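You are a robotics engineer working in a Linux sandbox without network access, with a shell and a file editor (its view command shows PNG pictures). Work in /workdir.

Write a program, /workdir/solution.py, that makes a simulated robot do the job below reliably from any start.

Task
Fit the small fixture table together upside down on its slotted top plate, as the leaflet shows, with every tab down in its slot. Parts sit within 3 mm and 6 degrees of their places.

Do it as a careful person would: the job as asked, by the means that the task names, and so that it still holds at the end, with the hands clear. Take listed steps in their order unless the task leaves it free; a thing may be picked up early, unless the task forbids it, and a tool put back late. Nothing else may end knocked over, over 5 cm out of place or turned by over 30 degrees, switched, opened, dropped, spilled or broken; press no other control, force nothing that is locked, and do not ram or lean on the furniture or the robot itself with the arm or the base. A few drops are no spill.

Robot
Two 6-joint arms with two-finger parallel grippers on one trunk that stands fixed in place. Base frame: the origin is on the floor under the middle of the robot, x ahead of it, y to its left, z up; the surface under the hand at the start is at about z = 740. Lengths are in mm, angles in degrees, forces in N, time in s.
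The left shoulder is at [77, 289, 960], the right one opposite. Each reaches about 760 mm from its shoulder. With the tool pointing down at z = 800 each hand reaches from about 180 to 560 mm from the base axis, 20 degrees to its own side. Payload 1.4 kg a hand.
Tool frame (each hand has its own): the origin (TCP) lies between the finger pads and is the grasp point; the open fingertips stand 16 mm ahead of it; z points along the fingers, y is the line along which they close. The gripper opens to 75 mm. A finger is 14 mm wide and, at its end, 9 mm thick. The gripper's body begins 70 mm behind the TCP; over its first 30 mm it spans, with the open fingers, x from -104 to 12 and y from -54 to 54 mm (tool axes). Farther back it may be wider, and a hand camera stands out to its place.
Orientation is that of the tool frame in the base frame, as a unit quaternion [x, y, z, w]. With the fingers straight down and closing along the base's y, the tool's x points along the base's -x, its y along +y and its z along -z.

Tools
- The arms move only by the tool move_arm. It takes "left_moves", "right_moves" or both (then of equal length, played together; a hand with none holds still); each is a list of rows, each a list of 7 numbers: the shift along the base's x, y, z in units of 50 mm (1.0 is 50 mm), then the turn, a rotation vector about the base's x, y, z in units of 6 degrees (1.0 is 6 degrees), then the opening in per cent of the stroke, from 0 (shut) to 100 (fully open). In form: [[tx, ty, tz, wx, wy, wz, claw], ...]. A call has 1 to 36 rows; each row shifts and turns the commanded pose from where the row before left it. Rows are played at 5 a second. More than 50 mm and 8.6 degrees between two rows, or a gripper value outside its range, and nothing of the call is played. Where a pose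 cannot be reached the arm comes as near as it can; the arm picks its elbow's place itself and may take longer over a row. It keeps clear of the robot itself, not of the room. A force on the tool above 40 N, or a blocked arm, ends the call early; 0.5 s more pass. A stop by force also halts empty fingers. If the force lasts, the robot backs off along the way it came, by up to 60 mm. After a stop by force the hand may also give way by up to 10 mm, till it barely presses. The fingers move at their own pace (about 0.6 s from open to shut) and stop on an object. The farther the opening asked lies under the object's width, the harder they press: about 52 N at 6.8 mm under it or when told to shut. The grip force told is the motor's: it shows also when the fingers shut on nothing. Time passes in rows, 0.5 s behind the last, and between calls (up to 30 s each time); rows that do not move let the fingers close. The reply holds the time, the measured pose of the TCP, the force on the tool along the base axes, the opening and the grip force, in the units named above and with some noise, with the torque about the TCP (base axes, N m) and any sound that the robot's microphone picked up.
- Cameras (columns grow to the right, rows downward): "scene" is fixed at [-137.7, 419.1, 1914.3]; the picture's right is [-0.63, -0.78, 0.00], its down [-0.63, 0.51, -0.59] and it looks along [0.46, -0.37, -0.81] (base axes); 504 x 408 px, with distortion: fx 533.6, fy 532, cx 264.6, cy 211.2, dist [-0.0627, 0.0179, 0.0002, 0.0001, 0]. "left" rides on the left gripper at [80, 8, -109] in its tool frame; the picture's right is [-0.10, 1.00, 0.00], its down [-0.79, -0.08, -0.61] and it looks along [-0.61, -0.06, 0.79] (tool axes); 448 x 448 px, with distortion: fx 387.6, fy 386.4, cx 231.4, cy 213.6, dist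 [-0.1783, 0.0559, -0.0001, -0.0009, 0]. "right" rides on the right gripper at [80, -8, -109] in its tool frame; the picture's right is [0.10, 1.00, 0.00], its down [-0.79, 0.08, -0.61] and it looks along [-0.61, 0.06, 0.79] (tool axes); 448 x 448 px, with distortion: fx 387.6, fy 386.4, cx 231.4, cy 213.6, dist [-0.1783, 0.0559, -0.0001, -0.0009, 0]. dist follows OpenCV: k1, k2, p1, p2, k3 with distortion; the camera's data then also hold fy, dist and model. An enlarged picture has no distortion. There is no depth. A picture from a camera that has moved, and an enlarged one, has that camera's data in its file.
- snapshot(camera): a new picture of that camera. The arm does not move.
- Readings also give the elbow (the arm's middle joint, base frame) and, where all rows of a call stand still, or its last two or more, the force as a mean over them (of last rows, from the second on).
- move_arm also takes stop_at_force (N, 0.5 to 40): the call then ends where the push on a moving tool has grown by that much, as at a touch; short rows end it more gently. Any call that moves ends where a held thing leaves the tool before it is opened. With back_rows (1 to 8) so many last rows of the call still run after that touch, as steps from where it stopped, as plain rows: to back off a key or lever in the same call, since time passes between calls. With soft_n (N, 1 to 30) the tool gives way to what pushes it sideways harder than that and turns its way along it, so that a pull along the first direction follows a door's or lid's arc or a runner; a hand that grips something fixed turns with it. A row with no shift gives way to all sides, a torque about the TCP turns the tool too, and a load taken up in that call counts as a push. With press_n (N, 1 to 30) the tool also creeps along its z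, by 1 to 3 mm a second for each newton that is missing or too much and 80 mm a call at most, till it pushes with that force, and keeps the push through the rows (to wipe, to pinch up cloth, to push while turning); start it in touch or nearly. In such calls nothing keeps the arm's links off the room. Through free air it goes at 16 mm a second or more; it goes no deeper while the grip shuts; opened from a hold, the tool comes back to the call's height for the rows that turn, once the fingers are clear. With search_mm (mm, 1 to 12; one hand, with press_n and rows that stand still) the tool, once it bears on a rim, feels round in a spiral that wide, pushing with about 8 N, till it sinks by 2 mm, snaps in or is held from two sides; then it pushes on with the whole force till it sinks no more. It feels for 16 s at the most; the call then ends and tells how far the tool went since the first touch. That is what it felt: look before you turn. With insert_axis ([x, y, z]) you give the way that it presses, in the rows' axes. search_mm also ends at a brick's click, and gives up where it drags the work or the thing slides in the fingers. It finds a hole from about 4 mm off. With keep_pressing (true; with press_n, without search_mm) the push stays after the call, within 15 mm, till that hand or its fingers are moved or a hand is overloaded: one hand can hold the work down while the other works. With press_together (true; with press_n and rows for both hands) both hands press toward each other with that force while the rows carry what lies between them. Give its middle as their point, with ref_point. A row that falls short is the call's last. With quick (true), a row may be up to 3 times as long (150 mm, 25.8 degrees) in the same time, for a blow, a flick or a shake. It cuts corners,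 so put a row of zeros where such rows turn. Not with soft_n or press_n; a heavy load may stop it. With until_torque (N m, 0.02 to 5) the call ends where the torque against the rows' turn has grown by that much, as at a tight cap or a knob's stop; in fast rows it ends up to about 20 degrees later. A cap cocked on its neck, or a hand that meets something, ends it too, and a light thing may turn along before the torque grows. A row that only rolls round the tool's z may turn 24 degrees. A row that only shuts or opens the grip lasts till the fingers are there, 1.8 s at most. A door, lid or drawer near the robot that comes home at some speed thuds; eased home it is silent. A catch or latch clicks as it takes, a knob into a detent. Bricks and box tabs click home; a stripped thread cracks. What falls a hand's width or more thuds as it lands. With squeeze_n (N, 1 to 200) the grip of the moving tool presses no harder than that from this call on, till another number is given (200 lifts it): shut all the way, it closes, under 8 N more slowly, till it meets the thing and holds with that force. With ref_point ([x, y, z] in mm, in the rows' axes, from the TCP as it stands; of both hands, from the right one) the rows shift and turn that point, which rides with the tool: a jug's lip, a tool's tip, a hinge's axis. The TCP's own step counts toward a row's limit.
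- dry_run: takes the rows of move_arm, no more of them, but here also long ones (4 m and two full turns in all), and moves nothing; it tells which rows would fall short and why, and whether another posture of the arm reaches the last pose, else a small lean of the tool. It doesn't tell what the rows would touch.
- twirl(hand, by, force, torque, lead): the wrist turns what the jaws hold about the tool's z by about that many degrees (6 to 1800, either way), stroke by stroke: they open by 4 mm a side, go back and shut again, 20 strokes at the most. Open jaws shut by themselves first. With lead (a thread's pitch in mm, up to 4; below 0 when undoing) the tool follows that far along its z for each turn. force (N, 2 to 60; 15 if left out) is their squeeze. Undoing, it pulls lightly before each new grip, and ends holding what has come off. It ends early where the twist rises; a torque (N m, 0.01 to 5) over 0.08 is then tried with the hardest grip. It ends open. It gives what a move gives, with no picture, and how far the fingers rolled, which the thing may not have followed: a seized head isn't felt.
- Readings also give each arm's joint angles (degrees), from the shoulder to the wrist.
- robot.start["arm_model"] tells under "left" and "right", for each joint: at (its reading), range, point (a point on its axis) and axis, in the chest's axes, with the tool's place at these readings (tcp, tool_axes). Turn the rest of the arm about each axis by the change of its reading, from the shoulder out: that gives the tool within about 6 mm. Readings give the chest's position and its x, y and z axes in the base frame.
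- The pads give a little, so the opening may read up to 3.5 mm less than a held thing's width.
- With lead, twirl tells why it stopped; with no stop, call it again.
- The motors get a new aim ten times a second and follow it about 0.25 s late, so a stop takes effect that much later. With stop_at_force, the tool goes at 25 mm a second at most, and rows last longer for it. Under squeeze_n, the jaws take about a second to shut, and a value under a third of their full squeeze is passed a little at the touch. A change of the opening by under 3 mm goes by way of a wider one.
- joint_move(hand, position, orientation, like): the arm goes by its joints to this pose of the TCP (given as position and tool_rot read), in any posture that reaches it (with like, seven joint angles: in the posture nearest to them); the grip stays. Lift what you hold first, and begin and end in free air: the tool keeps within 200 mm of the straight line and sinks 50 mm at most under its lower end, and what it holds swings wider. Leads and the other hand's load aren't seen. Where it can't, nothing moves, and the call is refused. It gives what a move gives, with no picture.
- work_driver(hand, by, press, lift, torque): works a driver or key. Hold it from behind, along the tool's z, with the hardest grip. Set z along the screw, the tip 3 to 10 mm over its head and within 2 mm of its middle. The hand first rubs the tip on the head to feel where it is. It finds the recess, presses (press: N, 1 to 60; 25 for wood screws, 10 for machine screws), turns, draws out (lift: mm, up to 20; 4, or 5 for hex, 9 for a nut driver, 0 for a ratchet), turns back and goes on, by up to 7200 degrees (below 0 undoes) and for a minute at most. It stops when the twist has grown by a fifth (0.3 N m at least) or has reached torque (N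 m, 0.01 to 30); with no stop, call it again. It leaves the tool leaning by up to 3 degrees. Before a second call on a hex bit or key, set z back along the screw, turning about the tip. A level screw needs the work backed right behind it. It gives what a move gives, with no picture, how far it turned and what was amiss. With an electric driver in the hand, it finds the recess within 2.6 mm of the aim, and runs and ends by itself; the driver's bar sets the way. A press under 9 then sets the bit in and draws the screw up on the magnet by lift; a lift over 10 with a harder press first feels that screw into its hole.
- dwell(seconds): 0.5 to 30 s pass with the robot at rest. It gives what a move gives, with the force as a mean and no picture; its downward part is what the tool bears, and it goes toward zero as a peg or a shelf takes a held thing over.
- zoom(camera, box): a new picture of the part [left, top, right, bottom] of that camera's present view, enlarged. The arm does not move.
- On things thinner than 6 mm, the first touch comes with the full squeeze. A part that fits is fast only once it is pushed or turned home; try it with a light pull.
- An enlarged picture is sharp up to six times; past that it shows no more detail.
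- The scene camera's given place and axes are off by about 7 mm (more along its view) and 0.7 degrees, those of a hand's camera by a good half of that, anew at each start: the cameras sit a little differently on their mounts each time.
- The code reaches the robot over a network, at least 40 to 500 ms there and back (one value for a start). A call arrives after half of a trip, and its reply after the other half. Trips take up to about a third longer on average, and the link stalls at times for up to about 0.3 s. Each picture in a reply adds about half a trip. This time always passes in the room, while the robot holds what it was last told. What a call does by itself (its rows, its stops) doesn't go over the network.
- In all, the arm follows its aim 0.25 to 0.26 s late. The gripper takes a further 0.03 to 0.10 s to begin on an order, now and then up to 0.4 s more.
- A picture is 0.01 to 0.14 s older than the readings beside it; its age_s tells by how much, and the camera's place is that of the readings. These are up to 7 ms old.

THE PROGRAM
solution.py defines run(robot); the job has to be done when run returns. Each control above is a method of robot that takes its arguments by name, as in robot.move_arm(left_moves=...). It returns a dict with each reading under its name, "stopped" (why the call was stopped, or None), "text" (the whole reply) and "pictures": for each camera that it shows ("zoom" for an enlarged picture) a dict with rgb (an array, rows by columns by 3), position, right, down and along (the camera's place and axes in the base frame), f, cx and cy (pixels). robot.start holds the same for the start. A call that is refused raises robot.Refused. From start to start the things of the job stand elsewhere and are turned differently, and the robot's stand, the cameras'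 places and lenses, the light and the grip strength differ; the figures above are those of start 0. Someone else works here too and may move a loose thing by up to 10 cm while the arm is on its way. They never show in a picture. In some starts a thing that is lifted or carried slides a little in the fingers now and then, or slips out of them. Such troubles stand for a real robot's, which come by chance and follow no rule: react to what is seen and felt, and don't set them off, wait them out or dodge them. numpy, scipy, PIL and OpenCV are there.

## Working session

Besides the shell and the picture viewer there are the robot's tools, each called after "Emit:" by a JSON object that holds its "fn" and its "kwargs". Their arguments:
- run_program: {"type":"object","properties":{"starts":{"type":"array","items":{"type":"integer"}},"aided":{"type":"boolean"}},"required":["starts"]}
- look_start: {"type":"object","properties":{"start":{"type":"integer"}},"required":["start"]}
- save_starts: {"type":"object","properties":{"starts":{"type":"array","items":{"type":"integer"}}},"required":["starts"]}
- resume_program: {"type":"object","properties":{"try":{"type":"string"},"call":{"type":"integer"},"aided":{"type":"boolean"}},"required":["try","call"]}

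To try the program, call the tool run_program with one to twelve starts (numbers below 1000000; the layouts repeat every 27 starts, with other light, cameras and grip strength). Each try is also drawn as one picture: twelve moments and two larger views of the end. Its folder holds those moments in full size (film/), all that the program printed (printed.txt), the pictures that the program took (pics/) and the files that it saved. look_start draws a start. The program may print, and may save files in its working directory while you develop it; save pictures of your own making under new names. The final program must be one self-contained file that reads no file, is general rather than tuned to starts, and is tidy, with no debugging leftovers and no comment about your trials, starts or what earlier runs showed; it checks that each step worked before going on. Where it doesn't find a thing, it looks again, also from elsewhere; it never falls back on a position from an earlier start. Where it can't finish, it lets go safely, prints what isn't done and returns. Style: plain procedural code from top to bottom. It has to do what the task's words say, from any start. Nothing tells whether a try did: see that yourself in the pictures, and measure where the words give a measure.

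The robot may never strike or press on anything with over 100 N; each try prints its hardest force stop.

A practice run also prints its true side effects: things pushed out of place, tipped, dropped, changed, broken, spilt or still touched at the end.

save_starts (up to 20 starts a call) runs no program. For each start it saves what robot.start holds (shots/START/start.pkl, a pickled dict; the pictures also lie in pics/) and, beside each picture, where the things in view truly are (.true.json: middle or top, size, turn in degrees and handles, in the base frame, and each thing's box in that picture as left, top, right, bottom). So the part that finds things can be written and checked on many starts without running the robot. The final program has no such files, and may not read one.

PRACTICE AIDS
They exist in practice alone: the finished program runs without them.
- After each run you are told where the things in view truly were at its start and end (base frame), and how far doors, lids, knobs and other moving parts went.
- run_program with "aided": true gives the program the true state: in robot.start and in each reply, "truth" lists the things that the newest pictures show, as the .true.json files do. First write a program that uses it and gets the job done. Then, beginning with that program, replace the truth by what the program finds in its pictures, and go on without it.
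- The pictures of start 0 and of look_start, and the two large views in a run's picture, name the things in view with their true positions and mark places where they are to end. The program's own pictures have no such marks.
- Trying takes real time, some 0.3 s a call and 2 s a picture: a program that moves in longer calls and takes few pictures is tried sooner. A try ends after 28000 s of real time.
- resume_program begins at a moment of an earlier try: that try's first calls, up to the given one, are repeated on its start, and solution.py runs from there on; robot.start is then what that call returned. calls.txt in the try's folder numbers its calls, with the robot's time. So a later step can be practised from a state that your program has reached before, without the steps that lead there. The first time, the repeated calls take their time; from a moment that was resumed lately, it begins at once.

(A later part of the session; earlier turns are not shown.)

View /workdir/view/a.png

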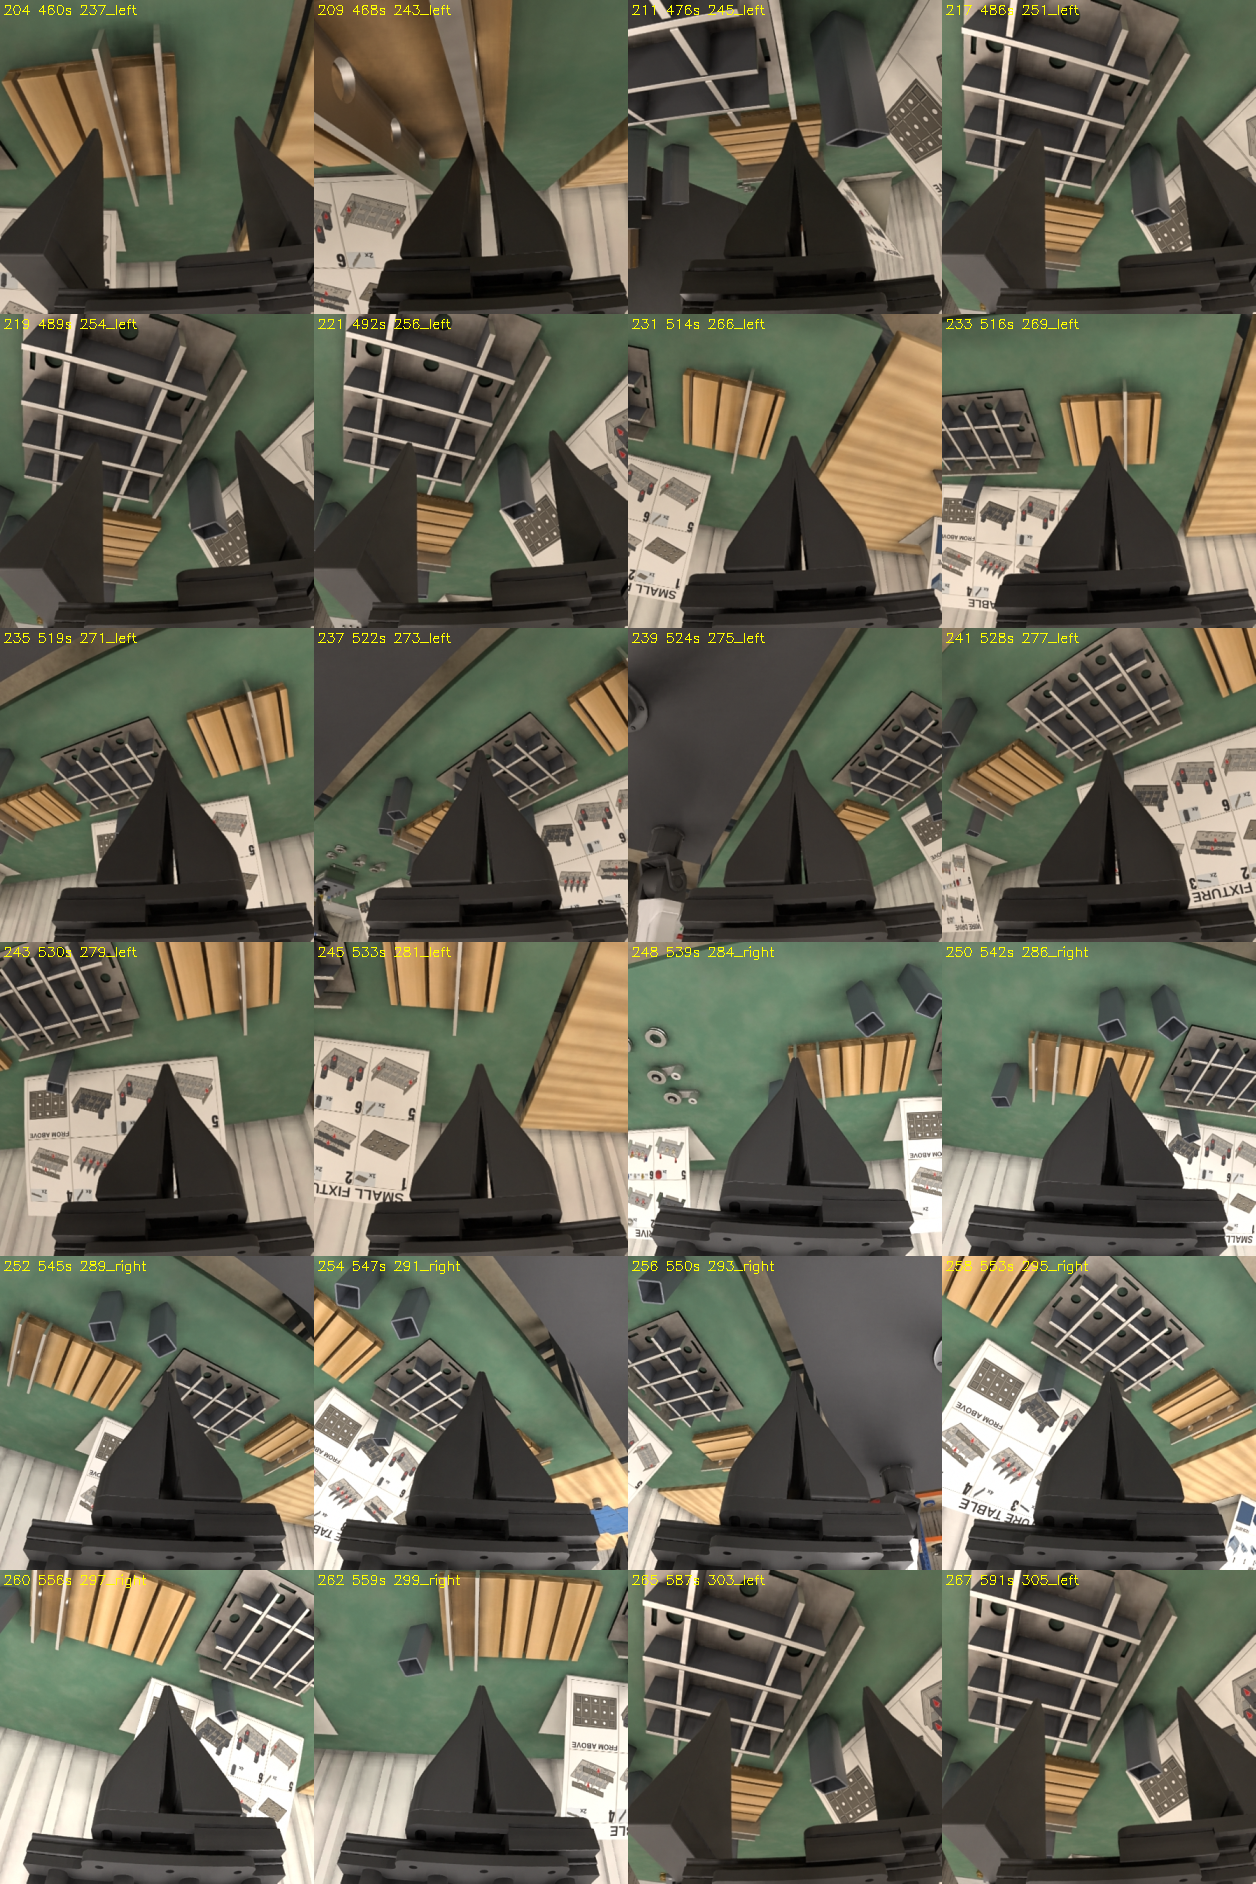

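```bash
cd /workdir; sed -n 1,70p solution.py; sed -n 1195,1545p solution.py
```

```text
"""Fits the fixture table together upside down on its slotted top plate.

The hand cameras find the plate and the parts, and the plate serves to learn the errors of both arms.
In the leaflet's order each part is looked at, taken, felt into its seat with the soft joints, and looked
at again to see that it is all the way down. A part that has slipped or fallen is found and stood up again.
Lengths are in mm, angles in degrees, forces in N; a pose is a 4 x 4 matrix.
"""
import itertools
import re
from functools import lru_cache

import cv2
import numpy as np
from scipy.ndimage import gaussian_filter1d, map_coordinates
from scipy.optimize import least_squares, linear_sum_assignment
from scipy.spatial.transform import Rotation

# ---------------------------------------------------------------- the kit (mm)
# Plate frame: origin in the middle of its upper face, y along its long side.
# Sheet frame: origin in the middle of the upper edge, x along the sheet, z up.
# Leg frame: origin in the middle of the upper rim.
BENCH = 740.0
PLATE = (170.0, 250.0, 6.0)
THICK, BODY, TAB, SLOT = 4.8, 35.5, 5.5, 5.2
RACK_TOP, GROOVE = BENCH + 47.5, 13.5  # the upper edge of a sheet in its rack, and how deep it stands in it
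LEG, LEG_HIGH, LEG_WALL = 32.0, 90.0, 2.5
RIB_X, APRON_X, END_Y = 38.65, 76.06, 116.11
CROSS_Y = (-78.67, -26.22, 26.22, 78.67)
CELL_X, CELL_Y, HOLE_Y, HOLE_R = 57.35, 97.39, 52.45, 8.05
SHEETS = {
    "long rib": dict(length=227.0, tab_at=HOLE_Y, tab=22.0, notches=CROSS_Y,
                     places=[(x, 0.0, 90.0) for x in (-RIB_X, RIB_X)]),
    "cross rib": dict(length=147.0, tab_at=CELL_X, tab=16.0, notches=(),
                      places=[(0.0, y, 0.0) for y in CROSS_Y]),
    "long apron": dict(length=227.0, tab_at=HOLE_Y, tab=30.0, notches=(),
                       places=[(x, 0.0, 90.0) for x in (-APRON_X, APRON_X)]),
    "short apron": dict(length=157.0, tab_at=24.05, tab=24.0, notches=(),
                        places=[(0.0, y, 0.0) for y in (-END_Y, END_Y)]),
}
HOLES = np.array([(x, y) for x in (-CELL_X, 0, CELL_X) for y in (-HOLE_Y, 0, HOLE_Y)]
                 + [(0, -CELL_Y), (0, CELL_Y)])
KINDS = [*SHEETS, "leg"]  # in the leaflet's order
MASS = {"long rib": 0.3, "cross rib": 0.2, "long apron": 0.29, "short apron": 0.21, "leg": 0.2}

HANDS = ("left", "right")
WIDE_OPEN = 75.0
JOINTS = [0, 1, 3, 4, 5, 6]
STIFFNESS = np.array([80.0, 80.0, 80.0, 10.0, 10.0, 10.0])  # of the joints, N m / rad
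BENT = 44.0  # an elbow that is straighter than this has to move slowly for the readings to hold
# Ways to grip: how far the hand leans over the part, and how far from its middle it holds it.
GRIPS = [(tilt, 0.0) for tilt in (5, 12, 20, 28, 35, 42, 48)]
LONG_GRIPS = GRIPS[:5] + [(tilt, HOLE_Y) for tilt in (20, 28, 35, 42, 48)]
LEG_GRIPS = GRIPS + [(-8, 0.0), (-20, 0.0)]  # leaning back, for a leg close to the arm's base
LYING_GRIP = (-50, 0.0)  # for a leg that lies: the hand leans back once the leg stands
PINCH_AT = 55.0  # how far from its middle a sheet that lies is taken
MARGIN = 3.0  # the room to leave between the fingers and other things, for a start, when taking a part that lies
HAND_OVER = np.array([385.0, 195.0, 940.0])  # where the left hand takes a sheet from the right one
TRAVEL_HEIGHT = BENCH + 125.0
STAND = (180.0, 470.0, 872.0)  # the front, side and top of the room that a hand can't enter
# Sections of a finger: tool z, its x from and to, and its thickness.
FINGER = np.array([(-62, -103, 7, 29), (-45, -80, 7, 24), (-25, -52, 6, 15), (-10, -35, 6, 9),
                   (0, -24, 6, 7), (16, -7, 6, 3)])
FINGERTIPS = np.array([(6.0, -39.0, 16.0), (6.0, 39.0, 16.0)])


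class Mishap(Exception):
    """A step did not go as it should."""


# ---------------------------------------------------------------- poses
        spans = [span(reach, 1 + reach // 20)] * 2 + [span(2, 2), [0], [0], span(turned, 1.5)]
        seen, share, count, doubt = refine(pic, search(pic, prior, model[::2], spans), model, prior,
                                           [reach, reach, 1.3, 0.25, 0.25, 0.5 + turned])
        if share > 0.6 and count > least and doubt[:3].max() < 1.1:
            job["plate"] = pic["camera"] @ seen @ inv(pivot) @ plate
            return True
    return False


# ---------------------------------------------------------------- planning
def seats_of(kind):
    """Where the parts of a kind belong, in the plate's frame."""
    if kind == "leg":
        return [shift(x, y, LEG_HIGH) for x in (-CELL_X, CELL_X) for y in (-CELL_Y, CELL_Y)]
    return [shift(x, y, BODY, yaw) for x, y, yaw in SHEETS[kind]["places"]]


def free_seats(job, kind):
    taken = [part["seat"] for part in job["fitted"] + job["loose"] if part["seat"] is not None]
    return [seat for seat in seats_of(kind) if all(np.linalg.norm(seat[:3, 3] - other[:3, 3]) > 1 for other in taken)]


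def fitted_boxes(job):
    return [box_of(part["kind"], job["plate"] @ part["seat"]) for part in job["fitted"]]


def loose_boxes(job, but=None):
    return [box_of(part["kind"], part["pose"]) for part in job["loose"] if part is not but]


def standing_boxes(job):
    return loose_boxes(job) + fitted_boxes(job)


def grip_pose(kind, grip):
    """The tool in the frame of a part, set off so that the slanted pads lie evenly over the place to hold."""
    tilt, back = grip
    if kind == "leg":
        return tool_pose(max(0.35 * tilt, -0.22 * tilt) - 8, 0, -18, 0, tilt)
    return tool_pose(min(0.6 * tilt - 14, 3) - back, 0, -6.5, 0, tilt)


def width_of(kind):
    return LEG if kind == "leg" else THICK


def stance(job, arm, part, pose, grip, margin):
    """The best way for an arm to hold a part at a pose with this grip: its cost, the pose turned so
    that the hand faces along its x, and the loose legs that are in the way. margin is reach to spare."""
    kind, best = part["kind"], (np.inf, None, [])
    others = [other for other in job["loose"] if other is not part]
    fixed = fitted_boxes(job) + [box_of(other["kind"], other["pose"]) for other in others if other["kind"] != "leg"]
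    for yaw in range(0, 360, 90 if kind == "leg" else 180):
        A = pose @ shift(0, 0, 0, yaw)
        roll = abs((yaw_of(A) - bearing(arm, A[:3, 3]) + 180) % 360 - 180)
        T = A @ grip_pose(kind, grip)
        beyond = shift(*carry(shift(0, 0, 0, bearing(arm, A[:3, 3])), [margin, 0, 50 + margin * (kind == "leg")]))
        room = slack(arm, joints_for(arm, beyond @ T)) if roll < 125 - min(grip[0], 0) / 2 else -1
        if room < 0 or off_stand(T) < 8:
            continue
        hand = carry(T, hand_points(width_of(kind) + 20))
        bulk = hand[np.linalg.norm(hand - A[:3, 3], axis=1) > 60]
        if gap(hand, fixed) < 2 or gap(bulk, fixed) < 7 or bulk[:, 2].min() < BENCH + 28:
            continue
        hand = np.vstack([hand, carry(A, part_points(kind))])
        gaps = [(gap(hand, [box_of("leg", leg["pose"])]), leg) for leg in others if leg["kind"] == "leg"]
        cost = 1.5 * max(0, 12 - room) + roll / 30
        cost += sum(14 if d < job["berth"] else np.clip(20 - d, 0, 13) for d, _ in gaps)
        cost += 30 * (kind == "leg" and grip[0] > 36 and not off_plate(job, A))  # the camera would look over the plate
        if cost < best[0]:
            best = (cost, A, [leg for d, leg in gaps if d < job["berth"]])
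    return best


def handiest(options):
    """The pose of the best of these stances that has no leg in its way, or None."""
    free = [(cost, pose) for cost, pose, blockers in options if not blockers]
    return min(free, key=lambda option: option[0])[1] if free else None


def stances(job, part, pose, margin):
    grips = LEG_GRIPS if part["kind"] == "leg" else LONG_GRIPS if part["kind"].startswith("long") else GRIPS
    return {(i, grip): stance(job, arm, part, pose, grip, margin)
            for i, arm in enumerate(job["arms"]) for grip in grips}


def best_move(job, part, takes, puts):
    """The best way to bring a part from one pose to another in one grip, from the stances at both."""
    costs = {(i, (tilt, back)): takes[i, (tilt, back)][0] + puts[i, (tilt, back)][0]
             + 0.3 * abs(tilt - 20) + 1.5 * max(0, tilt - 36) + back / 5
             + 6 * job["failed"].count((part["kind"], HANDS[i], (tilt, back))) for i, (tilt, back) in takes}
    i, grip = key = min(costs, key=costs.get)
    return dict(cost=costs[key], part=part, arm=job["arms"][i], grip=grip, source=takes[key][1], goal=puts[key][1],
                blockers=takes[key][2] + puts[key][2], seat=None, onward=False)


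def resting_places(job, part):
    """Where a part could be set down: a sheet in an empty groove, a leg on the bare bench, clear of the work."""
    if part["kind"] != "leg":
        sheets = [other["pose"][:3, 3] for other in job["loose"] if other["kind"] != "leg"]
        return [pose for pose in job["grooves"] if all(abs(carry(inv(pose), place)[1]) > 15 for place in sheets)]
    boxes = loose_boxes(job, part) + [(job["plate"], np.array(PLATE) / 2)]
    spots = [spot for spot in job["bare"] if gap([(*spot, BENCH + 20)], boxes) > 48]
    return [shift(*spot, BENCH + LEG_HIGH, 0) for spot in spots if np.linalg.norm(spot - part["pose"][:2, 3]) > 30]


def relay(job, part, takes, puts):
    """The first half of the best way to bring a part to a seat by way of another seat or a resting place."""
    places = [(pose, None) for pose in resting_places(job, part)]
    if part["kind"] != "leg":
        places += [(job["plate"] @ seat, seat) for seat in free_seats(job, part["kind"])]
    places.sort(key=lambda place: max(np.linalg.norm(place[0][:2, 3] - arm["points"][0][:2]) for arm in job["arms"]))
    best = dict(cost=np.inf)
    for pose, seat in places[:8]:
        there = stances(job, part, pose, 3 if seat is None else 10)
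        first, second = best_move(job, part, takes, there), best_move(job, part, there, puts)
        if first["cost"] + second["cost"] + 22 < best["cost"]:
            best = dict(first, cost=first["cost"] + second["cost"] + 22, seat=seat, onward=True)
    return best


def clear_away(job, leg, move):
    """A move that takes a leg out of the way of the hand and the part in another move."""
    takes = stances(job, leg, leg["pose"], 0)
    hand = carry(grip_pose(move["part"]["kind"], move["grip"]), hand_points(WIDE_OPEN)[::5])
    swept = np.vstack([carry(move[end], hand) for end in ("source", "goal")])
    places = [pose for pose in resting_places(job, leg) if gap(swept, [box_of("leg", pose)]) > 35]
    racks = [box_of(part["kind"], part["pose"]) for part in job["loose"] if part["kind"] != "leg"]
    places.sort(key=lambda pose: np.linalg.norm(pose[:3, 3] - leg["pose"][:3, 3]) / 4
                - min(gap([pose[:3, 3]], racks + [(job["plate"], np.array(PLATE) / 2)]), 130))
    moves = [best_move(job, leg, takes, stances(job, leg, pose, 3)) for pose in places[:10]]
    return min(moves, key=lambda option: option["cost"], default=dict(cost=np.inf))


def plan_move(job, kind):
    """What to move next so that a part of this kind gets into its seat, or None."""
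    parts, seats = [part for part in job["loose"] if part["kind"] == kind], free_seats(job, kind)
    takes = [stances(job, part, part["pose"], 0) for part in parts]
    puts = [stances(job, parts[0], job["plate"] @ seat, 3 if kind == "cross rib" else 10) for seat in seats]
    moves = [[dict(best_move(job, part, take, put), seat=seat) for seat, put in zip(seats, puts)]
             for part, take in zip(parts, takes)]
    costs = np.minimum([[move["cost"] for move in row] for row in moves], 100)
    if kind == "leg":  # far cells first, and for them first the legs that stand behind the plate
        behind = np.array([part["pose"][0, 3] > job["plate"][0, 3] + 40 for part in parts])
        far = np.array([(job["plate"] @ seat)[0, 3] > job["plate"][0, 3] for seat in seats])
        pairs = sorted(zip(*linear_sum_assignment(costs + 25 * np.outer(behind, ~far))),
                       key=lambda pair: (not far[pair[1]], not behind[pair[0]], -costs[pair]))
    else:
        pairs = sorted(zip(*linear_sum_assignment(costs)),
                       key=lambda pair: (parts[pair[0]]["seat"] is None, -costs[pair]))
    for i, j in pairs:
        move = moves[i][j]
        if move["cost"] > 24 and not parts[i]["onward"]:
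            move = min(move, relay(job, parts[i], takes[i], puts[j]), key=lambda option: option["cost"])
        for _ in range(3):
            if move["cost"] < np.inf and move["blockers"]:
                move = clear_away(job, move["blockers"][0], move)
        if move["cost"] < np.inf and not move["blockers"]:
            return move
    return None


def next_move(job, kind):
    """The next move for a kind of part; the hand passes loose legs more closely only if it has to."""
    if all(part["kind"] != kind for part in job["loose"]):
        raise Mishap(f"no {kind} is to be seen")
    for berth in (11, 5, 1):
        job["berth"] = berth
        move = plan_move(job, kind)
        if move:
            return move
    raise Mishap(f"no way was found to bring a {kind} to its seat")


# ---------------------------------------------------------------- taking and letting go
def face(pose, like, kind):
    """The pose of a part, turned by its symmetry to head as nearly as it can like another."""
    part = 90 if kind == "leg" else 180
    return pose @ shift(0, 0, 0, part * round((yaw_of(like) - yaw_of(pose)) / part))


def view_of(arm, kind, pose, headings):
    """A tool pose from which the hand's camera sees the whole top of a part at this pose, or None."""
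    back, up = (35, 75) if kind == "leg" else (SHEETS[kind]["length"] / 2 - 12, 95)
    pose = level(pose, pose[2, 3])
    for farther, tilt in ((0, 10), (30, 16), (65, 22), (100, 28), (-20, 3), (-45, 0), (-55, -15), (-70, -28)):
        views = [pose @ shift(0, 0, 0, heading) @ tool_pose(-back - farther, 0, up, 0, tilt) for heading in headings]
        T = max(views, key=lambda view: slack(arm, joints_for(arm, view)))
        if at_ease(arm, T) and np.linalg.norm(T[:2, 3] - arm["points"][0][:2]) > 140:
            return T
    return within_reach(arm, pose @ tool_pose(-back, 0, up, 0, 18))


def go_to_view(job, arm, kind, pose, headings):
    T = view_of(arm, kind, pose, headings)
    if T is None:
        raise Mishap(f"the {arm['side']} arm can't get a view of a {kind}")
    travel(job, arm, T, WIDE_OPEN)


def find_in_seat(job, pic, kind, seat, least=0.6):
    """Where a picture shows a part that is in its seat or stands higher in it, or None."""
    T, model = job["plate"] @ seat, top_model(kind)
    model = model[unblocked(carry(T @ shift(0, 0, 2), model[:, :3]), pic["camera"][:3, 3], fitted_boxes(job))]
    spread = [0.6, 0.6, 6, 0.3, 0.3, 0.3] if kind == "leg" else [0.3, 0.3, 6, 0.2, 4, 0.1]
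    for heights, pitches in (([0], [0]), (span(6, 1) + 6, span(4, 1)), (span(12, 1) + 24, span(2, 1))):
        prior = inv(pic["camera"]) @ T @ shift(0, 0, np.mean(heights))
        spans = [[0], [0], heights - np.mean(heights), [0], [0] if kind == "leg" else pitches, [0]]
        prior = search(pic, prior, model, spans)
        seen, share, count, _ = refine(pic, prior, model, prior, spread, (2, 2, 2))
        if share > least and count > 15:
            return pic["camera"] @ seen
    return None


def find_loose(job, pic, part, expected):
    """Where a close picture shows a part that is expected on the bench or in a rack, or None."""
    kind, others = part["kind"], loose_boxes(job, part) + fitted_boxes(job)
    if kind == "leg":
        fits = [fit_top(pic, kind, expected @ shift(0, 0, 0, yaw), 8, others) for yaw in (-12, 0, 12)]
        fit, share = max(fits, key=lambda fit: fit[1])
        poses = [level(fit, BENCH + LEG_HIGH)] if share > 0.7 else find_legs([pic])
        pose = next((T for T in poses if np.linalg.norm(T[:3, 3] - expected[:3, 3]) < 15), None)
    else:
        pose = place_sheet(pic, kind, expected, others)
    if pose is None:
        return None
    fit, share = fit_top(pic, kind, pose, 3, others)
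    return fit if share > 0.5 else pose


def inspect(job, arm, part, expected):
    """Looks at a loose part from close by, if need be from several sides, and notes its pose."""
    kind, seat = part["kind"], part["seat"]
    for headings in ((0,), (-15, 15)) if seat is None else ((-25, 25), (-10, 10), (-45, 45)):
        go_to_view(job, arm, kind, expected, headings)
        pic = look(job, arm)
        if seat is None:
            pose = find_loose(job, pic, part, expected)
        else:
            pose = find_in_seat(job, pic, kind, seat, 0.7) if see_plate(job, arm, pic) else None
        if pose is not None:
            part["pose"] = face(pose, expected, kind)
            return
    strike_off(job, part)
    job["missed"].append((kind, expected[:3, 3]))
    raise Mishap(f"a {kind} is not where it was")


def strike_off(job, part):
    job["loose"] = [other for other in job["loose"] if other is not part]


def held_model(kind):
    """The edges by which a part is seen in the hand."""
    if kind != "leg":
        end = -SHEETS[kind]["length"] / 2
        ends = [line((end, s * THICK / 2, -30), (end, s * THICK / 2, -5), (0, -s, 0), 1) for s in (-1, 1)]
        return np.vstack([top_model(kind, 3)] + ends)
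    edge, low = LEG / 2, -LEG_HIGH
    return np.vstack([top_model(kind), line((-edge, -12, low), (-edge, 12, low), (0, 0, -1), 2)])


def fit_held(pic, kind, prior):
    """The share of a held part's edges that a picture shows near this pose before the camera, and their pose."""
    pic, model = dict(pic, hidden=np.arange(448)[:, None] + np.zeros(448) > 345), held_model(kind)
    if kind == "leg":
        spans, spread = [span(1, 0.5), span(1, 0.5), span(5, 0.5), [0], [0], [0]], [1.2, 0.7, 5, 0.2, 0.5, 0.3]
    else:
        spans, spread = [[0], span(1.5, 0.25), [0], [0], [0], span(0.5, 0.25)], [0.1, 0.7, 0.1, 0.1, 0.1, 0.2]
    seen, share, _, _ = refine(pic, search(pic, prior, model, spans), model, prior, spread, (3, 2, 2))
    return share, seen


def see_held(arm, pic, least):
    """Corrects where the held part sits before the camera, if a picture shows this share of its edges."""
    held = arm["held"]
    share, seen = fit_held(pic, held["kind"], held["taken"])
    best = share
    if held["kind"] == "leg":  # it may have slid down, and then turned between the fingertips
        tips = carry(inv(true_mount(arm) @ held["taken"]), [-3, 0, 10])
        for slide, pitch in itertools.product((8, 15, 22), (0, -5, 5, -10, 10, -16, 16)):
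            doubt = 0.06 + abs(pitch) / 200
            if best < 0.85 - doubt:
                prior = held["taken"] @ turn([*tips, 0, pitch, 0]) @ shift(*(-tips - [0, 0, slide]))
                fit = fit_held(pic, "leg", prior)
                if fit[0] - doubt > best:
                    best, (share, seen) = fit[0] - doubt, fit
    if share > least:
        held["seen"] = seen
    held["shares"].append(share)


def has_swung(arm):
    """Whether a held leg no longer shows as it did when it was taken, as when it has swung round in the fingers."""
    shares = arm["held"]["shares"]
    return arm["held"]["kind"] == "leg" and shares[-1] < min(0.45, 0.6 * shares[0])


def holds(job, arm, width):
    return width - 4 < opening_now(job, arm) < width + 2.5


def pick(job, arm, move):
    """Takes the part of a move in the hand; it has just been seen."""
    part = move["part"]
    kind, grip = part["kind"], grip_pose(part["kind"], move["grip"])
    T = part["pose"] @ grip
    travel(job, arm, shift(0, 0, 44 if kind == "leg" else 32) @ T, width_of(kind) + 20)
    if kind == "leg" and part["seat"] is None:
        pic = look(job, arm)
        fit, share = fit_top(pic, kind, part["pose"], 3)
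        if fit is not None and share < 0.3:
            raise Mishap("a leg is no longer under the hand")
    steer(job, arm, [(aim_for(arm, shift(0, 0, 30) @ T), 2), (aim_for(arm, shift(0, 0, 2) @ T), 4)], rest=1)
    if np.abs(step_between(T, where(job, arm))[:3]).max() > 6:
        settle(job, arm, shift(0, 0, 2) @ T)
        steer(job, arm, [(aim_for(arm, shift(0, 0, 2) @ T), 2)], rest=2)
    if np.abs(step_between(T, where(job, arm))[:3]).max() > 9:
        raise Mishap(f"the fingers did not get down over a {kind}")
    settle(job, arm, shift(0, 0, 2) @ T)
    steer(job, arm, [(aim_for(arm, T), 1)])
    set_claw(job, arm, 0.0)
    if not holds(job, arm, width_of(kind)):
        raise Mishap(f"the fingers closed on no {kind}")
    pic = look(job, arm)
    off = twist(grip @ inv(pic["camera"] @ inv(true_mount(arm))) @ part["pose"])
    seen = inv(grip @ true_mount(arm)) @ turn(off * [1, 0, 1, 0, 1, 0])
    arm["held"] = dict(kind=kind, width=width_of(kind), move=move, taken=seen, seen=seen, shares=[])
    see_held(arm, pic, 0.4)
    strike_off(job, part)


def let_go(job, arm):
    """Takes the load off the joints, opens the fingers a little and lifts the hand clear."""
    arm["held"], q = None, joints_now(job, arm)
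    steer(job, arm, [(q, 2)])
    if arm["opening"] == 0:
        set_claw(job, arm, min(opening_now(job, arm) + 12.5, WIDE_OPEN))
    way = [joints_for(arm, shift(0, 0, height) @ true_pose(arm, q)) for height in (12, 26, 40, 52)]
    steer(job, arm, [(q, 2) for q in way if slack(arm, q) > -3])


# ---------------------------------------------------------------- fitting
# A held part is steered by its foot, the middle of its lower edge, relative to where the foot is to end:
# along x, across y, up z, and the turns about these: lean, pitch and yaw.
HOME, FREE = (0, 0, 0, 0, 0, 0), (0, 0, 0)


def foot_of(kind):
    return shift(0, 0, -LEG_HIGH if kind == "leg" else -BODY - TAB)
```

```bash
cd /workdir; sed -n 1685,1850p solution.py; sed -n 1990,2272p solution.py
```

```text
    sink(job, arm, goal, feel(job, arm, goal, (corner * [0.5, 0.5, 0.8, 0, 0, 0], (x, y, -3), 5)))


def sight_seat(job, arm, T):
    """Finds the plate from the tool pose T, or from farther back and looking more steeply if too little of it shows."""
    back = shift(0, 0, 0, yaw_of(T @ in_hand(arm)))[:3, 0]
    points = np.vstack([hand_points(LEG), carry(in_hand(arm), part_points(arm["held"]["kind"]))])
    for distance, height, nod in ((0, 0, 0), (50, 0, 0), (90, 15, 0), (40, 60, 20), (120, 60, 0), (160, 70, 0)):
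        view = shift(*(-distance * back + [0, 0, height])) @ T @ turn([0, 0, 0, 0, nod, 0])
        clear = gap(carry(view, points), standing_boxes(job)) > 10
        if distance == 0 or clear and slack(arm, joints_for(arm, view)) > 0:
            travel(job, arm, view)
            pic = look(job, arm)
            see_held(arm, pic, 0.5 if arm["held"]["kind"] == "leg" else 0.7)
            if see_plate(job, arm, pic):
                break
    else:
        forget_sights(job)
        raise Mishap("the plate is not where it was")
    if distance:
        travel(job, arm, T)


def see_seat(job, arm, seat, like):
    """Looks at the plate and the held part. Returns the seat's pose, and the part's offset from it."""
    pic, held = look(job, arm), arm["held"]
    see_plate(job, arm, pic)
    see_held(arm, pic, 0.5 if held["kind"] == "leg" else 0.7)
    goal = face(job["plate"] @ seat, like, held["kind"])
    return goal, offset_of(held["kind"], pic["camera"] @ held["seen"], goal)


def may_let_go(job, arm, goal, at, attempt):
    """Whether the held part, seen at this offset, is so far in its seat that it stands by itself.

    One that has slid in the fingers seems to stand higher than it does."""
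    kind = arm["held"]["kind"]
    height = height_of(kind, at)
    if kind in ("leg", "cross rib"):
        deep = kind == "leg" or attempt > 0 and abs(at[1]) < 2
        return height < (24 if deep else 13) and np.abs(at[:2]).max() < 9
    if abs(at[0]) > 8 or abs(at[1]) > 4.5 or height - at[2] > 1.5 + attempt / 3:
        return False
    return height < 24 and is_caught(job, arm, goal)


def lift_out(job, arm, goal, above):
    at = offset_now(job, arm, goal) * [1, 1, 1, 0, 0, 0]
    feel(job, arm, goal, (at, FREE, 2), (at + [0, 0, 12, 0, 0, 0], FREE, 3), (above, FREE, 5), (above, FREE, 1))


def fit_in(job, arm, seat, goal):
    """Brings the held part into a seat of the plate; goal is that seat as the hand is to face it."""
    kind = arm["held"]["kind"]
    outside = 6 * np.sign(goal[:2, 1] @ (goal[:2, 3] - job["plate"][:2, 3])) * kind.endswith("apron")
    above = (0, outside, BODY + (29 if kind == "leg" else 20), 0, 0, 0)
    sight_seat(job, arm, tool_for(arm, goal, above))
    for attempt in range(8):
        goal = face(job["plate"] @ seat, goal, kind)
        if kind == "leg":
            drop_into_cell(job, arm, goal, attempt)
        elif kind == "cross rib":
            drop_into_notches(job, arm, goal)
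        else:
            slide_in(job, arm, goal, attempt)
        goal, at = see_seat(job, arm, seat, goal)
        if not has_swung(arm) and may_let_go(job, arm, goal, at, attempt):
            return
        lift_out(job, arm, goal, above)
        see_seat(job, arm, seat, goal)
        if has_swung(arm):
            break
    raise Mishap(f"a {kind} does not go into its seat")


def set_down(job, arm, goal):
    """Stands the held part on the bench or in a groove of a rack."""
    kind, above = arm["held"]["kind"], (0, 0, 48, 0, 0, 0)
    if kind == "leg":
        travel(job, arm, tool_for(arm, goal, (0, 0, 28, 0, 0, 0)))
        if arm["held"]["move"]:
            see_held(arm, look(job, arm), 0.5)
        feel(job, arm, goal, ((0, 0, 12, 0, 0, 0), FREE, 2), (HOME, (0, 0, -2.5), 5))
        return
    travel(job, arm, tool_for(arm, goal, above))
    for attempt in range(4):
        if slide_in(job, arm, goal, attempt, GROOVE) > GROOVE / 2:
            return
        lift_out(job, arm, goal, above)
    job["grooves"] = [groove for groove in job["grooves"] if abs(carry(inv(groove), goal[:3, 3])[1]) > 15]
    raise Mishap(f"a {kind} does not go into a groove")


# ---------------------------------------------------------------- picking up what has fallen
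def obstacles(job, margin):
    """The racks and the plate, as boxes that are wider by a margin."""
    wood = np.array([81, 12, RACK_TOP - BENCH - BODY - TAB + GROOVE])
    boxes = [(groove, wood) for groove in job["grooves"]] + [(job["plate"], np.array(PLATE) * [0.5, 0.5, 1])]
    return [(level(T, BENCH), half + [margin, margin, 0]) for T, half in boxes]


def bedded(job, pic, kind, top):
    """A face's pose, moved along the line of sight till the part rests on what is under it; None if nothing is."""
    points, is_level = carry(top @ shift(0, 0, -width_of(kind)), face_points(kind)), top[2, 2] > 0.9997
    tops = [BENCH] + [carry(T, half)[2] for T, half in obstacles(job, 0) + standing_boxes(job)
                      if gap(points * [1, 1, 0] + [0, 0, T[2, 3]], [(T, half)]) < (1 if is_level else 14)]
    if not is_level:
        propped = len(tops) > 1 or kind == "leg" and points[:, 2].min() > BENCH - 8
        return top if propped and points[:, 2].min() < max(tops) + 8 else None
    rise, sight = min(np.array(tops) + 1.5 - points[:, 2].mean(), key=abs), top[:3, 3] - pic["camera"][:3, 3]
    return shift(*sight * rise / sight[2]) @ top if abs(rise) < 9 else None


def best_face(job, pic, kind, guesses):
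    """The best fit of a lying part's face to these guesses, and its score; a level one is preferred."""
    tries = [(T, slant) for T in guesses for slant in (0.05, 4)]
    if kind == "leg":  # one end may be up on something
        tries += [(level(T, T[2, 3]) @ turn([0, 0, 0, 0, pitch, 0]), 4) for T in guesses for pitch in (-14, 14)]
    else:  # a sheet may lean on a rack
        tries += [(level(T, BENCH + 13) @ turn([0, aside, 0, roll, 0, 0]), 4)
                  for T in guesses[:4] for roll in (-33, 33) for aside in (-5, 5)]
    best = (0.0, guesses[0], 0.0)
    for T, slant in tries:
        if best[0] < 1 - 0.04 * slant:
            top, score = fit_face(pic, kind, T, standing_boxes(job), slant)
            top = bedded(job, pic, kind, top)
            if top is not None and score - 0.04 * slant > best[0]:
                best = (score - 0.04 * slant, top, score)
    return best[1:]


def find_fallen(job, kind, place):
    """Looks round a place for a part that lies. Returns the pose of its upper face, or None."""
    arm = nearer_arm(job, place)
    take_turn(job, arm)
    for back, aside in ((140, 0), (120, 90), (120, -90), (220, 0), (40, 0)):
        T = within_reach(arm, shift(*place[:2], 0, bearing(arm, place)) @ tool_pose(-back, aside, 1000, 0, 2))
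        if T is not None:
            travel(job, arm, T, WIDE_OPEN)
            pic = look(job, arm)
            heights = BENCH + width_of(kind) + np.array([3, 21, 43])  # on the bench, on a rack, on the ribs
            guesses = [guess for z in heights for guess in face_guesses(pic, kind, np.r_[place[:2], z], 170)]
            top, score = best_face(job, pic, kind, guesses)
            if score > 0.8:
                return top
    return None


def see_fallen(job, arm, kind, top):
    """The pose of a lying part's upper face, seen from close by; what stands near it is placed anew, too."""
    take_turn(job, arm)
    for headings in ((0, 180), (30, 210), (-30, 150)):
        go_to_view(job, arm, kind, shift(0, 0, 45) @ top, headings)
        pic = look(job, arm)
        see_plate(job, arm, pic)
        for part in job["loose"]:
            if part["seat"] is None and gap([part["pose"][:3, 3]], [box_of(kind, top @ lying(kind))]) < 70:
                pose = find_loose(job, pic, part, part["pose"])
                part["pose"] = part["pose"] if pose is None else pose
        guesses = [top, level(top, top[2, 3])] + face_guesses(pic, kind, top[:3, 3], 60)
        fit, score = best_face(job, pic, kind, guesses)
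        if score > 0.75:
            return fit
    raise Mishap(f"a fallen {kind} can't be made out")


                   - 3 * min(gap([(*spot, BENCH)], boxes), 90))
    for spot, heading in itertools.product(spots, (0, 180, 35, 215, -35, 145)):
        top = shift(*spot, BENCH + LEG, bearing(arm, spot) + heading)
        ends = carry(top, [(-32, 0, 0), (32, 0, 0)])[:, None, :2]
        if np.linalg.norm(ends - job["bare"], axis=2).min(1).max() > 18:
            continue
        T = top @ inv(held)
        clear = gap(np.vstack([carry(T, hand_points(LEG + 14)), carry(top @ lying("leg"), part_points("leg"))]), boxes)
        if clear > 12 and at_ease(arm, T) and best_pinch(job, "leg", top)[0] < 15:
            arm["held"]["pinched"] = T
            job["missed"].append(("leg", top[:3, 3]))
            lay_down(job, arm)
            return top
    raise Mishap("there is no room to lay a fallen leg down")


def stand_up(job, arm):
    """Turns a pinched leg upright and stands it on the bench."""
    part = dict(kind="leg", pose=where(job, arm) @ in_hand(arm), seat=None, onward=False)
    places = resting_places(job, part)
    places.sort(key=lambda pose: abs(np.linalg.norm(pose[:2, 3] - arm["points"][0][:2]) - 340))
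    poses = [pose @ shift(0, 0, 0, yaw) for pose in places[:25] for yaw in (0, 30, 60)]
    goal = handiest([stance(job, arm, part, pose, LYING_GRIP, 3) for pose in poses])
    if goal is None:
        raise Mishap("there is no room to stand a fallen leg up")
    set_down(job, arm, goal)
    job["loose"].append(dict(part, pose=level(where(job, arm) @ in_hand(arm), goal[2, 3])))
    let_go(job, arm)


def see_offered(job, arm, part):
    """Notes the pose of a sheet that the other hand holds out, looking at its free side."""
    kind, side = part["kind"], -outward(arm)
    flip = shift(0, 0, 0, 90 + 90 * side) @ inv(lying(kind))
    for heading in (40, 30, 20):
        T = level(part["pose"], part["pose"][2, 3]) @ shift(0, 0, 0, side * heading) @ tool_pose(-68, 0, 90, 0, 26)
        travel(job, arm, T, WIDE_OPEN)
        pic = look(job, arm)
        fits = [fit_face(pic, kind, shift(0, 0, up) @ part["pose"] @ shift(along, 0, 0) @ flip, [], 1)
                for up in (-9, 0, 9) for along in (-15, -5, 5, 15)]
        fit, score = max(fits, key=lambda fit: fit[1])
        if score > 0.7:
            part["pose"] = fit @ inv(flip)
            return
    raise Mishap(f"a {kind} is not seen in the other hand")


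def hand_over(job, giver):
    """Holds a pinched sheet out upright; the other hand takes its upper edge and stands it in a groove or a seat."""
    kind, taker = giver["held"]["kind"], next(arm for arm in job["arms"] if arm is not giver)
    place = HAND_OVER * [1, outward(taker), 1]
    offered = shift(*place, bearing(giver, place) + 90 * outward(giver))
    part = dict(kind=kind, pose=offered, seat=None, onward=False)
    takes = {key: take if job["arms"][key[0]] is taker and key[1][0] < 36 else (np.inf, None, [])
             for key, take in stances(job, part, offered, 0).items()}
    places = [(pose, None) for pose in resting_places(job, part)]
    places += [(job["plate"] @ seat, seat) for seat in free_seats(job, kind)]
    moves = [dict(best_move(job, part, takes, stances(job, part, pose, 3)), seat=seat) for pose, seat in places]
    seating = 40 if kind == missing(job)[0] else 90  # a groove is easier, and keeps to the leaflet's order
    move = min(moves, key=lambda move: move["cost"] + seating * (move["seat"] is not None) + 99 * len(move["blockers"]))
    if move["cost"] == np.inf or move["blockers"]:
        raise Mishap(f"there is no place to stand a fallen {kind} in")
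    flip = shift(0, 0, 0, 90 - 90 * outward(giver))
    travel(job, giver, offered @ flip @ inv(in_hand(giver)))
    if not holds(job, giver, giver["held"]["width"]):
        raise Mishap(f"a {kind} has slipped out of the fingers")
    part["pose"], taker["parked"] = where(job, giver) @ in_hand(giver) @ flip, False
    see_offered(job, taker, part)
    pick(job, taker, move)
    giver["held"], T = None, where(job, giver)
    set_claw(job, giver, BODY + TAB + 16)
    steer(job, giver, [(aim_for(giver, T @ shift(0, 0, -back)), 3) for back in (30, 70)])
    take_turn(job, taker)
    deliver(job, taker, move["seat"], move["goal"])


def pick_up_fallen(job, kind, place):
    """Looks for a fallen part round a place and, if it is there, stands it up again."""
    top, seer = find_fallen(job, kind, place), None
    if top is None:
        return
    job["missed"].append((kind, top[:3, 3]))
    for _ in range(8):
        _, arm, *way = best_pinch(job, kind, top)
        if seer and arm is seer:
            pinch(job, arm, kind, *way)
            if kind != "leg":
                return hand_over(job, arm)
            if np.linalg.norm(in_hand(arm)[:3, 3]) < 30:  # by its end
                return stand_up(job, arm)
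            top = lay_aside(job, arm)
            arm = best_pinch(job, kind, top)[1]
        elif seer and not arm:
            top = shove_clear(job, kind, top)
            arm = best_pinch(job, kind, top)[1]
        seer = arm or nearer_arm(job, top[:3, 3])
        top = see_fallen(job, seer, kind, top)
    raise Mishap(f"a fallen {kind} can't be shoved clear")


def look_for_fallen(job, kinds):
    """Searches where parts of these kinds were last missed, as long as one is lacking."""
    for kind, place in job["missed"][::-1][:4]:
        if kind in kinds and kind in lacking(job):
            pick_up_fallen(job, kind, place)


# ---------------------------------------------------------------- the job
def deliver(job, arm, seat, goal):
    """Brings the held part into a seat, or without one to a resting place, and lets go."""
    move = arm["held"]["move"]
    if seat is None:
        set_down(job, arm, goal)
    else:
        fit_in(job, arm, seat, goal)
    job["loose"].append(dict(move["part"], pose=level(where(job, arm) @ in_hand(arm), goal[2, 3]), seat=seat,
                             onward=move["onward"], side=arm["side"]))
    let_go(job, arm)


def carry_out(job, move):
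    arm, job["move"] = move["arm"], move
    take_turn(job, arm)
    inspect(job, arm, move["part"], move["source"])
    pick(job, arm, move)
    deliver(job, arm, move["seat"], move["goal"])
    job["move"] = None


def is_down(job, part, pose):
    """Whether a part that is seen at this pose, if at all, is all the way down in its seat."""
    kind, seat = part["kind"], job["plate"] @ part["seat"]
    return pose is not None and height_of(kind, offset_of(kind, pose, face(seat, pose, kind))) < 2.5


def check_seat(job, part):
    """Looks whether a part that stands in its seat is all the way down, and fits it anew if it isn't."""
    arm, kind, seat = job["arms"][HANDS.index(part["side"])], part["kind"], part["seat"]
    take_turn(job, arm)
    inspect(job, arm, part, face(job["plate"] @ seat, part["pose"], kind))
    if is_down(job, part, part["pose"]):
        strike_off(job, part)
        job["fitted"].append(part)
        return
    move = best_move(job, part, stances(job, part, part["pose"], 0), stances(job, part, job["plate"] @ seat, 0))
    if move["cost"] == np.inf or move["blockers"]:
        raise Mishap(f"a {kind} stands high in its seat and can't be gripped")
    carry_out(job, dict(move, seat=seat))


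def missing(job):
    """The kinds of the parts that are still to be fitted, in their order."""
    fitted = [part["kind"] for part in job["fitted"]]
    return [kind for kind in KINDS for _ in range(len(seats_of(kind)) - fitted.count(kind))]


def check_all(job):
    """Looks over the whole table; parts that aren't seen to be down count as loose again."""
    doubtful = list(job["fitted"])
    for arm, heading in itertools.product(sorted(job["arms"], key=lambda arm: arm["parked"]), (0, -35, 35)):
        middle = job["plate"][:3, 3]
        T = within_reach(arm, shift(*middle[:2], 0, bearing(arm, middle) + heading) @ tool_pose(-70, 0, 955, 0, 5))
        if doubtful and T is not None:
            take_turn(job, arm)
            travel(job, arm, T, WIDE_OPEN)
            pic = look(job, arm)
            if see_plate(job, arm, pic):
                doubtful = [part for part in doubtful
                            if not is_down(job, part, find_in_seat(job, pic, part["kind"], part["seat"]))]
    job["fitted"] = [part for part in job["fitted"] if all(part is not other for other in doubtful)]
    job["loose"] += doubtful


def put_back(job, arm):
    """Stands the held part on a resting place: a leg where it came from, if that is one, else on the handiest."""
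    move = arm["held"]["move"]
    part, goal = move["part"], move["part"]["pose"]
    if part["kind"] != "leg" or part["seat"] is not None:
        places = sorted(resting_places(job, part), key=lambda pose: np.linalg.norm(pose[:3, 3] - goal[:3, 3]))
        goal = handiest([stance(job, arm, part, pose, move["grip"], 0) for pose in places[:12]])
    arm["held"]["move"] = dict(move, onward=False)
    if goal is None:
        deliver(job, arm, move["seat"], move["goal"])
    else:
        deliver(job, arm, None, goal)


def recover(job):
    """Gets the hands empty after a mishap, and notes what has to be looked for or done in another way."""
    move, job["move"], job["stale"], slipped = job["move"], None, True, None
    for arm in sorted(job["arms"], key=lambda arm: bool(arm["held"])):
        if arm["held"] and not holds(job, arm, arm["held"]["width"]):
            job["missed"].append((arm["held"]["kind"], where(job, arm)[:3, 3]))
            arm["held"], slipped = None, arm
        if not arm["held"] and not arm["parked"]:
            let_go(job, arm)
        elif arm["held"]:
            take_turn(job, arm)
            if arm["held"]["move"]:
                put_back(job, arm)
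            else:
                lay_down(job, arm)
    if move and slipped:  # it may still stand where it was taken or where it was to go
        away = [np.linalg.norm(where(job, slipped)[:2, 3] - move[end][:2, 3]) for end in ("source", "goal")]
        arrived = dict(pose=move["goal"], seat=move["seat"], onward=move["onward"], side=slipped["side"])
        part = dict(move["part"], **arrived) if away[1] < away[0] else move["part"]
        inspect(job, slipped, part, part["pose"])
        job["loose"].append(part)
        job["stale"] = False
    elif move:
        job["failed"].append((move["part"]["kind"], move["arm"]["side"], move["grip"]))


def take_step(job):
    """Does the next thing that the job needs."""
    if job["stale"]:
        look_for_fallen(job, SHEETS)
        survey(job)
        job["stale"] = False
        look_for_fallen(job, KINDS)
    kind = missing(job)[0]
    standing = [part for part in job["loose"]
                if part["kind"] == kind and part["seat"] is not None and not part["onward"]]
    if standing:
        check_seat(job, standing[0])
    else:
        carry_out(job, next_move(job, kind))


def withdraw(job):
    """Lowers what a hand still holds till it rests, lets go, and takes both hands away."""
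    for arm in sorted(job["arms"], key=lambda arm: not arm["held"]):
        if arm["held"] and holds(job, arm, arm["held"]["width"]):
            T = where(job, arm)
            for drop in range(10, int((T @ in_hand(arm) @ foot_of(arm["held"]["kind"]))[2, 3] - BENCH) + 20, 10):
                steer(job, arm, [(aim_for(arm, shift(0, 0, -drop) @ T), 3)])
                if where(job, arm)[2, 3] > T[2, 3] - drop + 15:
                    break
        if arm["opening"] == 0:
            let_go(job, arm)
        park(job, arm)


def new_job(robot):
    """All that is known of the job; poses are in the base frame, seats in the plate's."""
    return dict(robot=robot, reply=robot.start, arms=[make_arm(robot.start, side) for side in HANDS],
                plate=None,  # the plate's pose
                loose=[], fitted=[],  # the parts
                grooves=[], bare=[],  # where sheets and legs can be set down
                missed=[], failed=[],  # where parts were lost, and the grips that failed
                berth=11,  # how closely the hand may pass a loose leg
                margin=MARGIN,  # and other things, when it takes a part that lies
                move=None,  # the move under way
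                stale=True, surveys=0)  # whether a survey is due, and how many there were


def run(robot):
    job = new_job(robot)
    setbacks, troubled, checked = [], False, False
    for _ in range(90):
        try:
            if troubled:
                recover(job)
                troubled = False
            if setbacks.count(len(job["fitted"])) > 6:
                break
            if missing(job):
                take_step(job)
            elif not checked:
                check_all(job)
                checked = True
            else:
                break
        except Exception as mishap:  # also a refused call, or a fit that came to nothing
            print(f"{job['reply']['t']:.0f} s: {mishap}")
            setbacks, troubled = setbacks + [len(job["fitted"])], True
            if setbacks.count(len(job["fitted"])) > 9:
                break
    try:
        withdraw(job)
    except Exception as mishap:
        print(f"The hands could not be taken away: {mishap}")
    print("Not fitted: " + ", ".join(missing(job)) if missing(job) else "The table is put together.")
```

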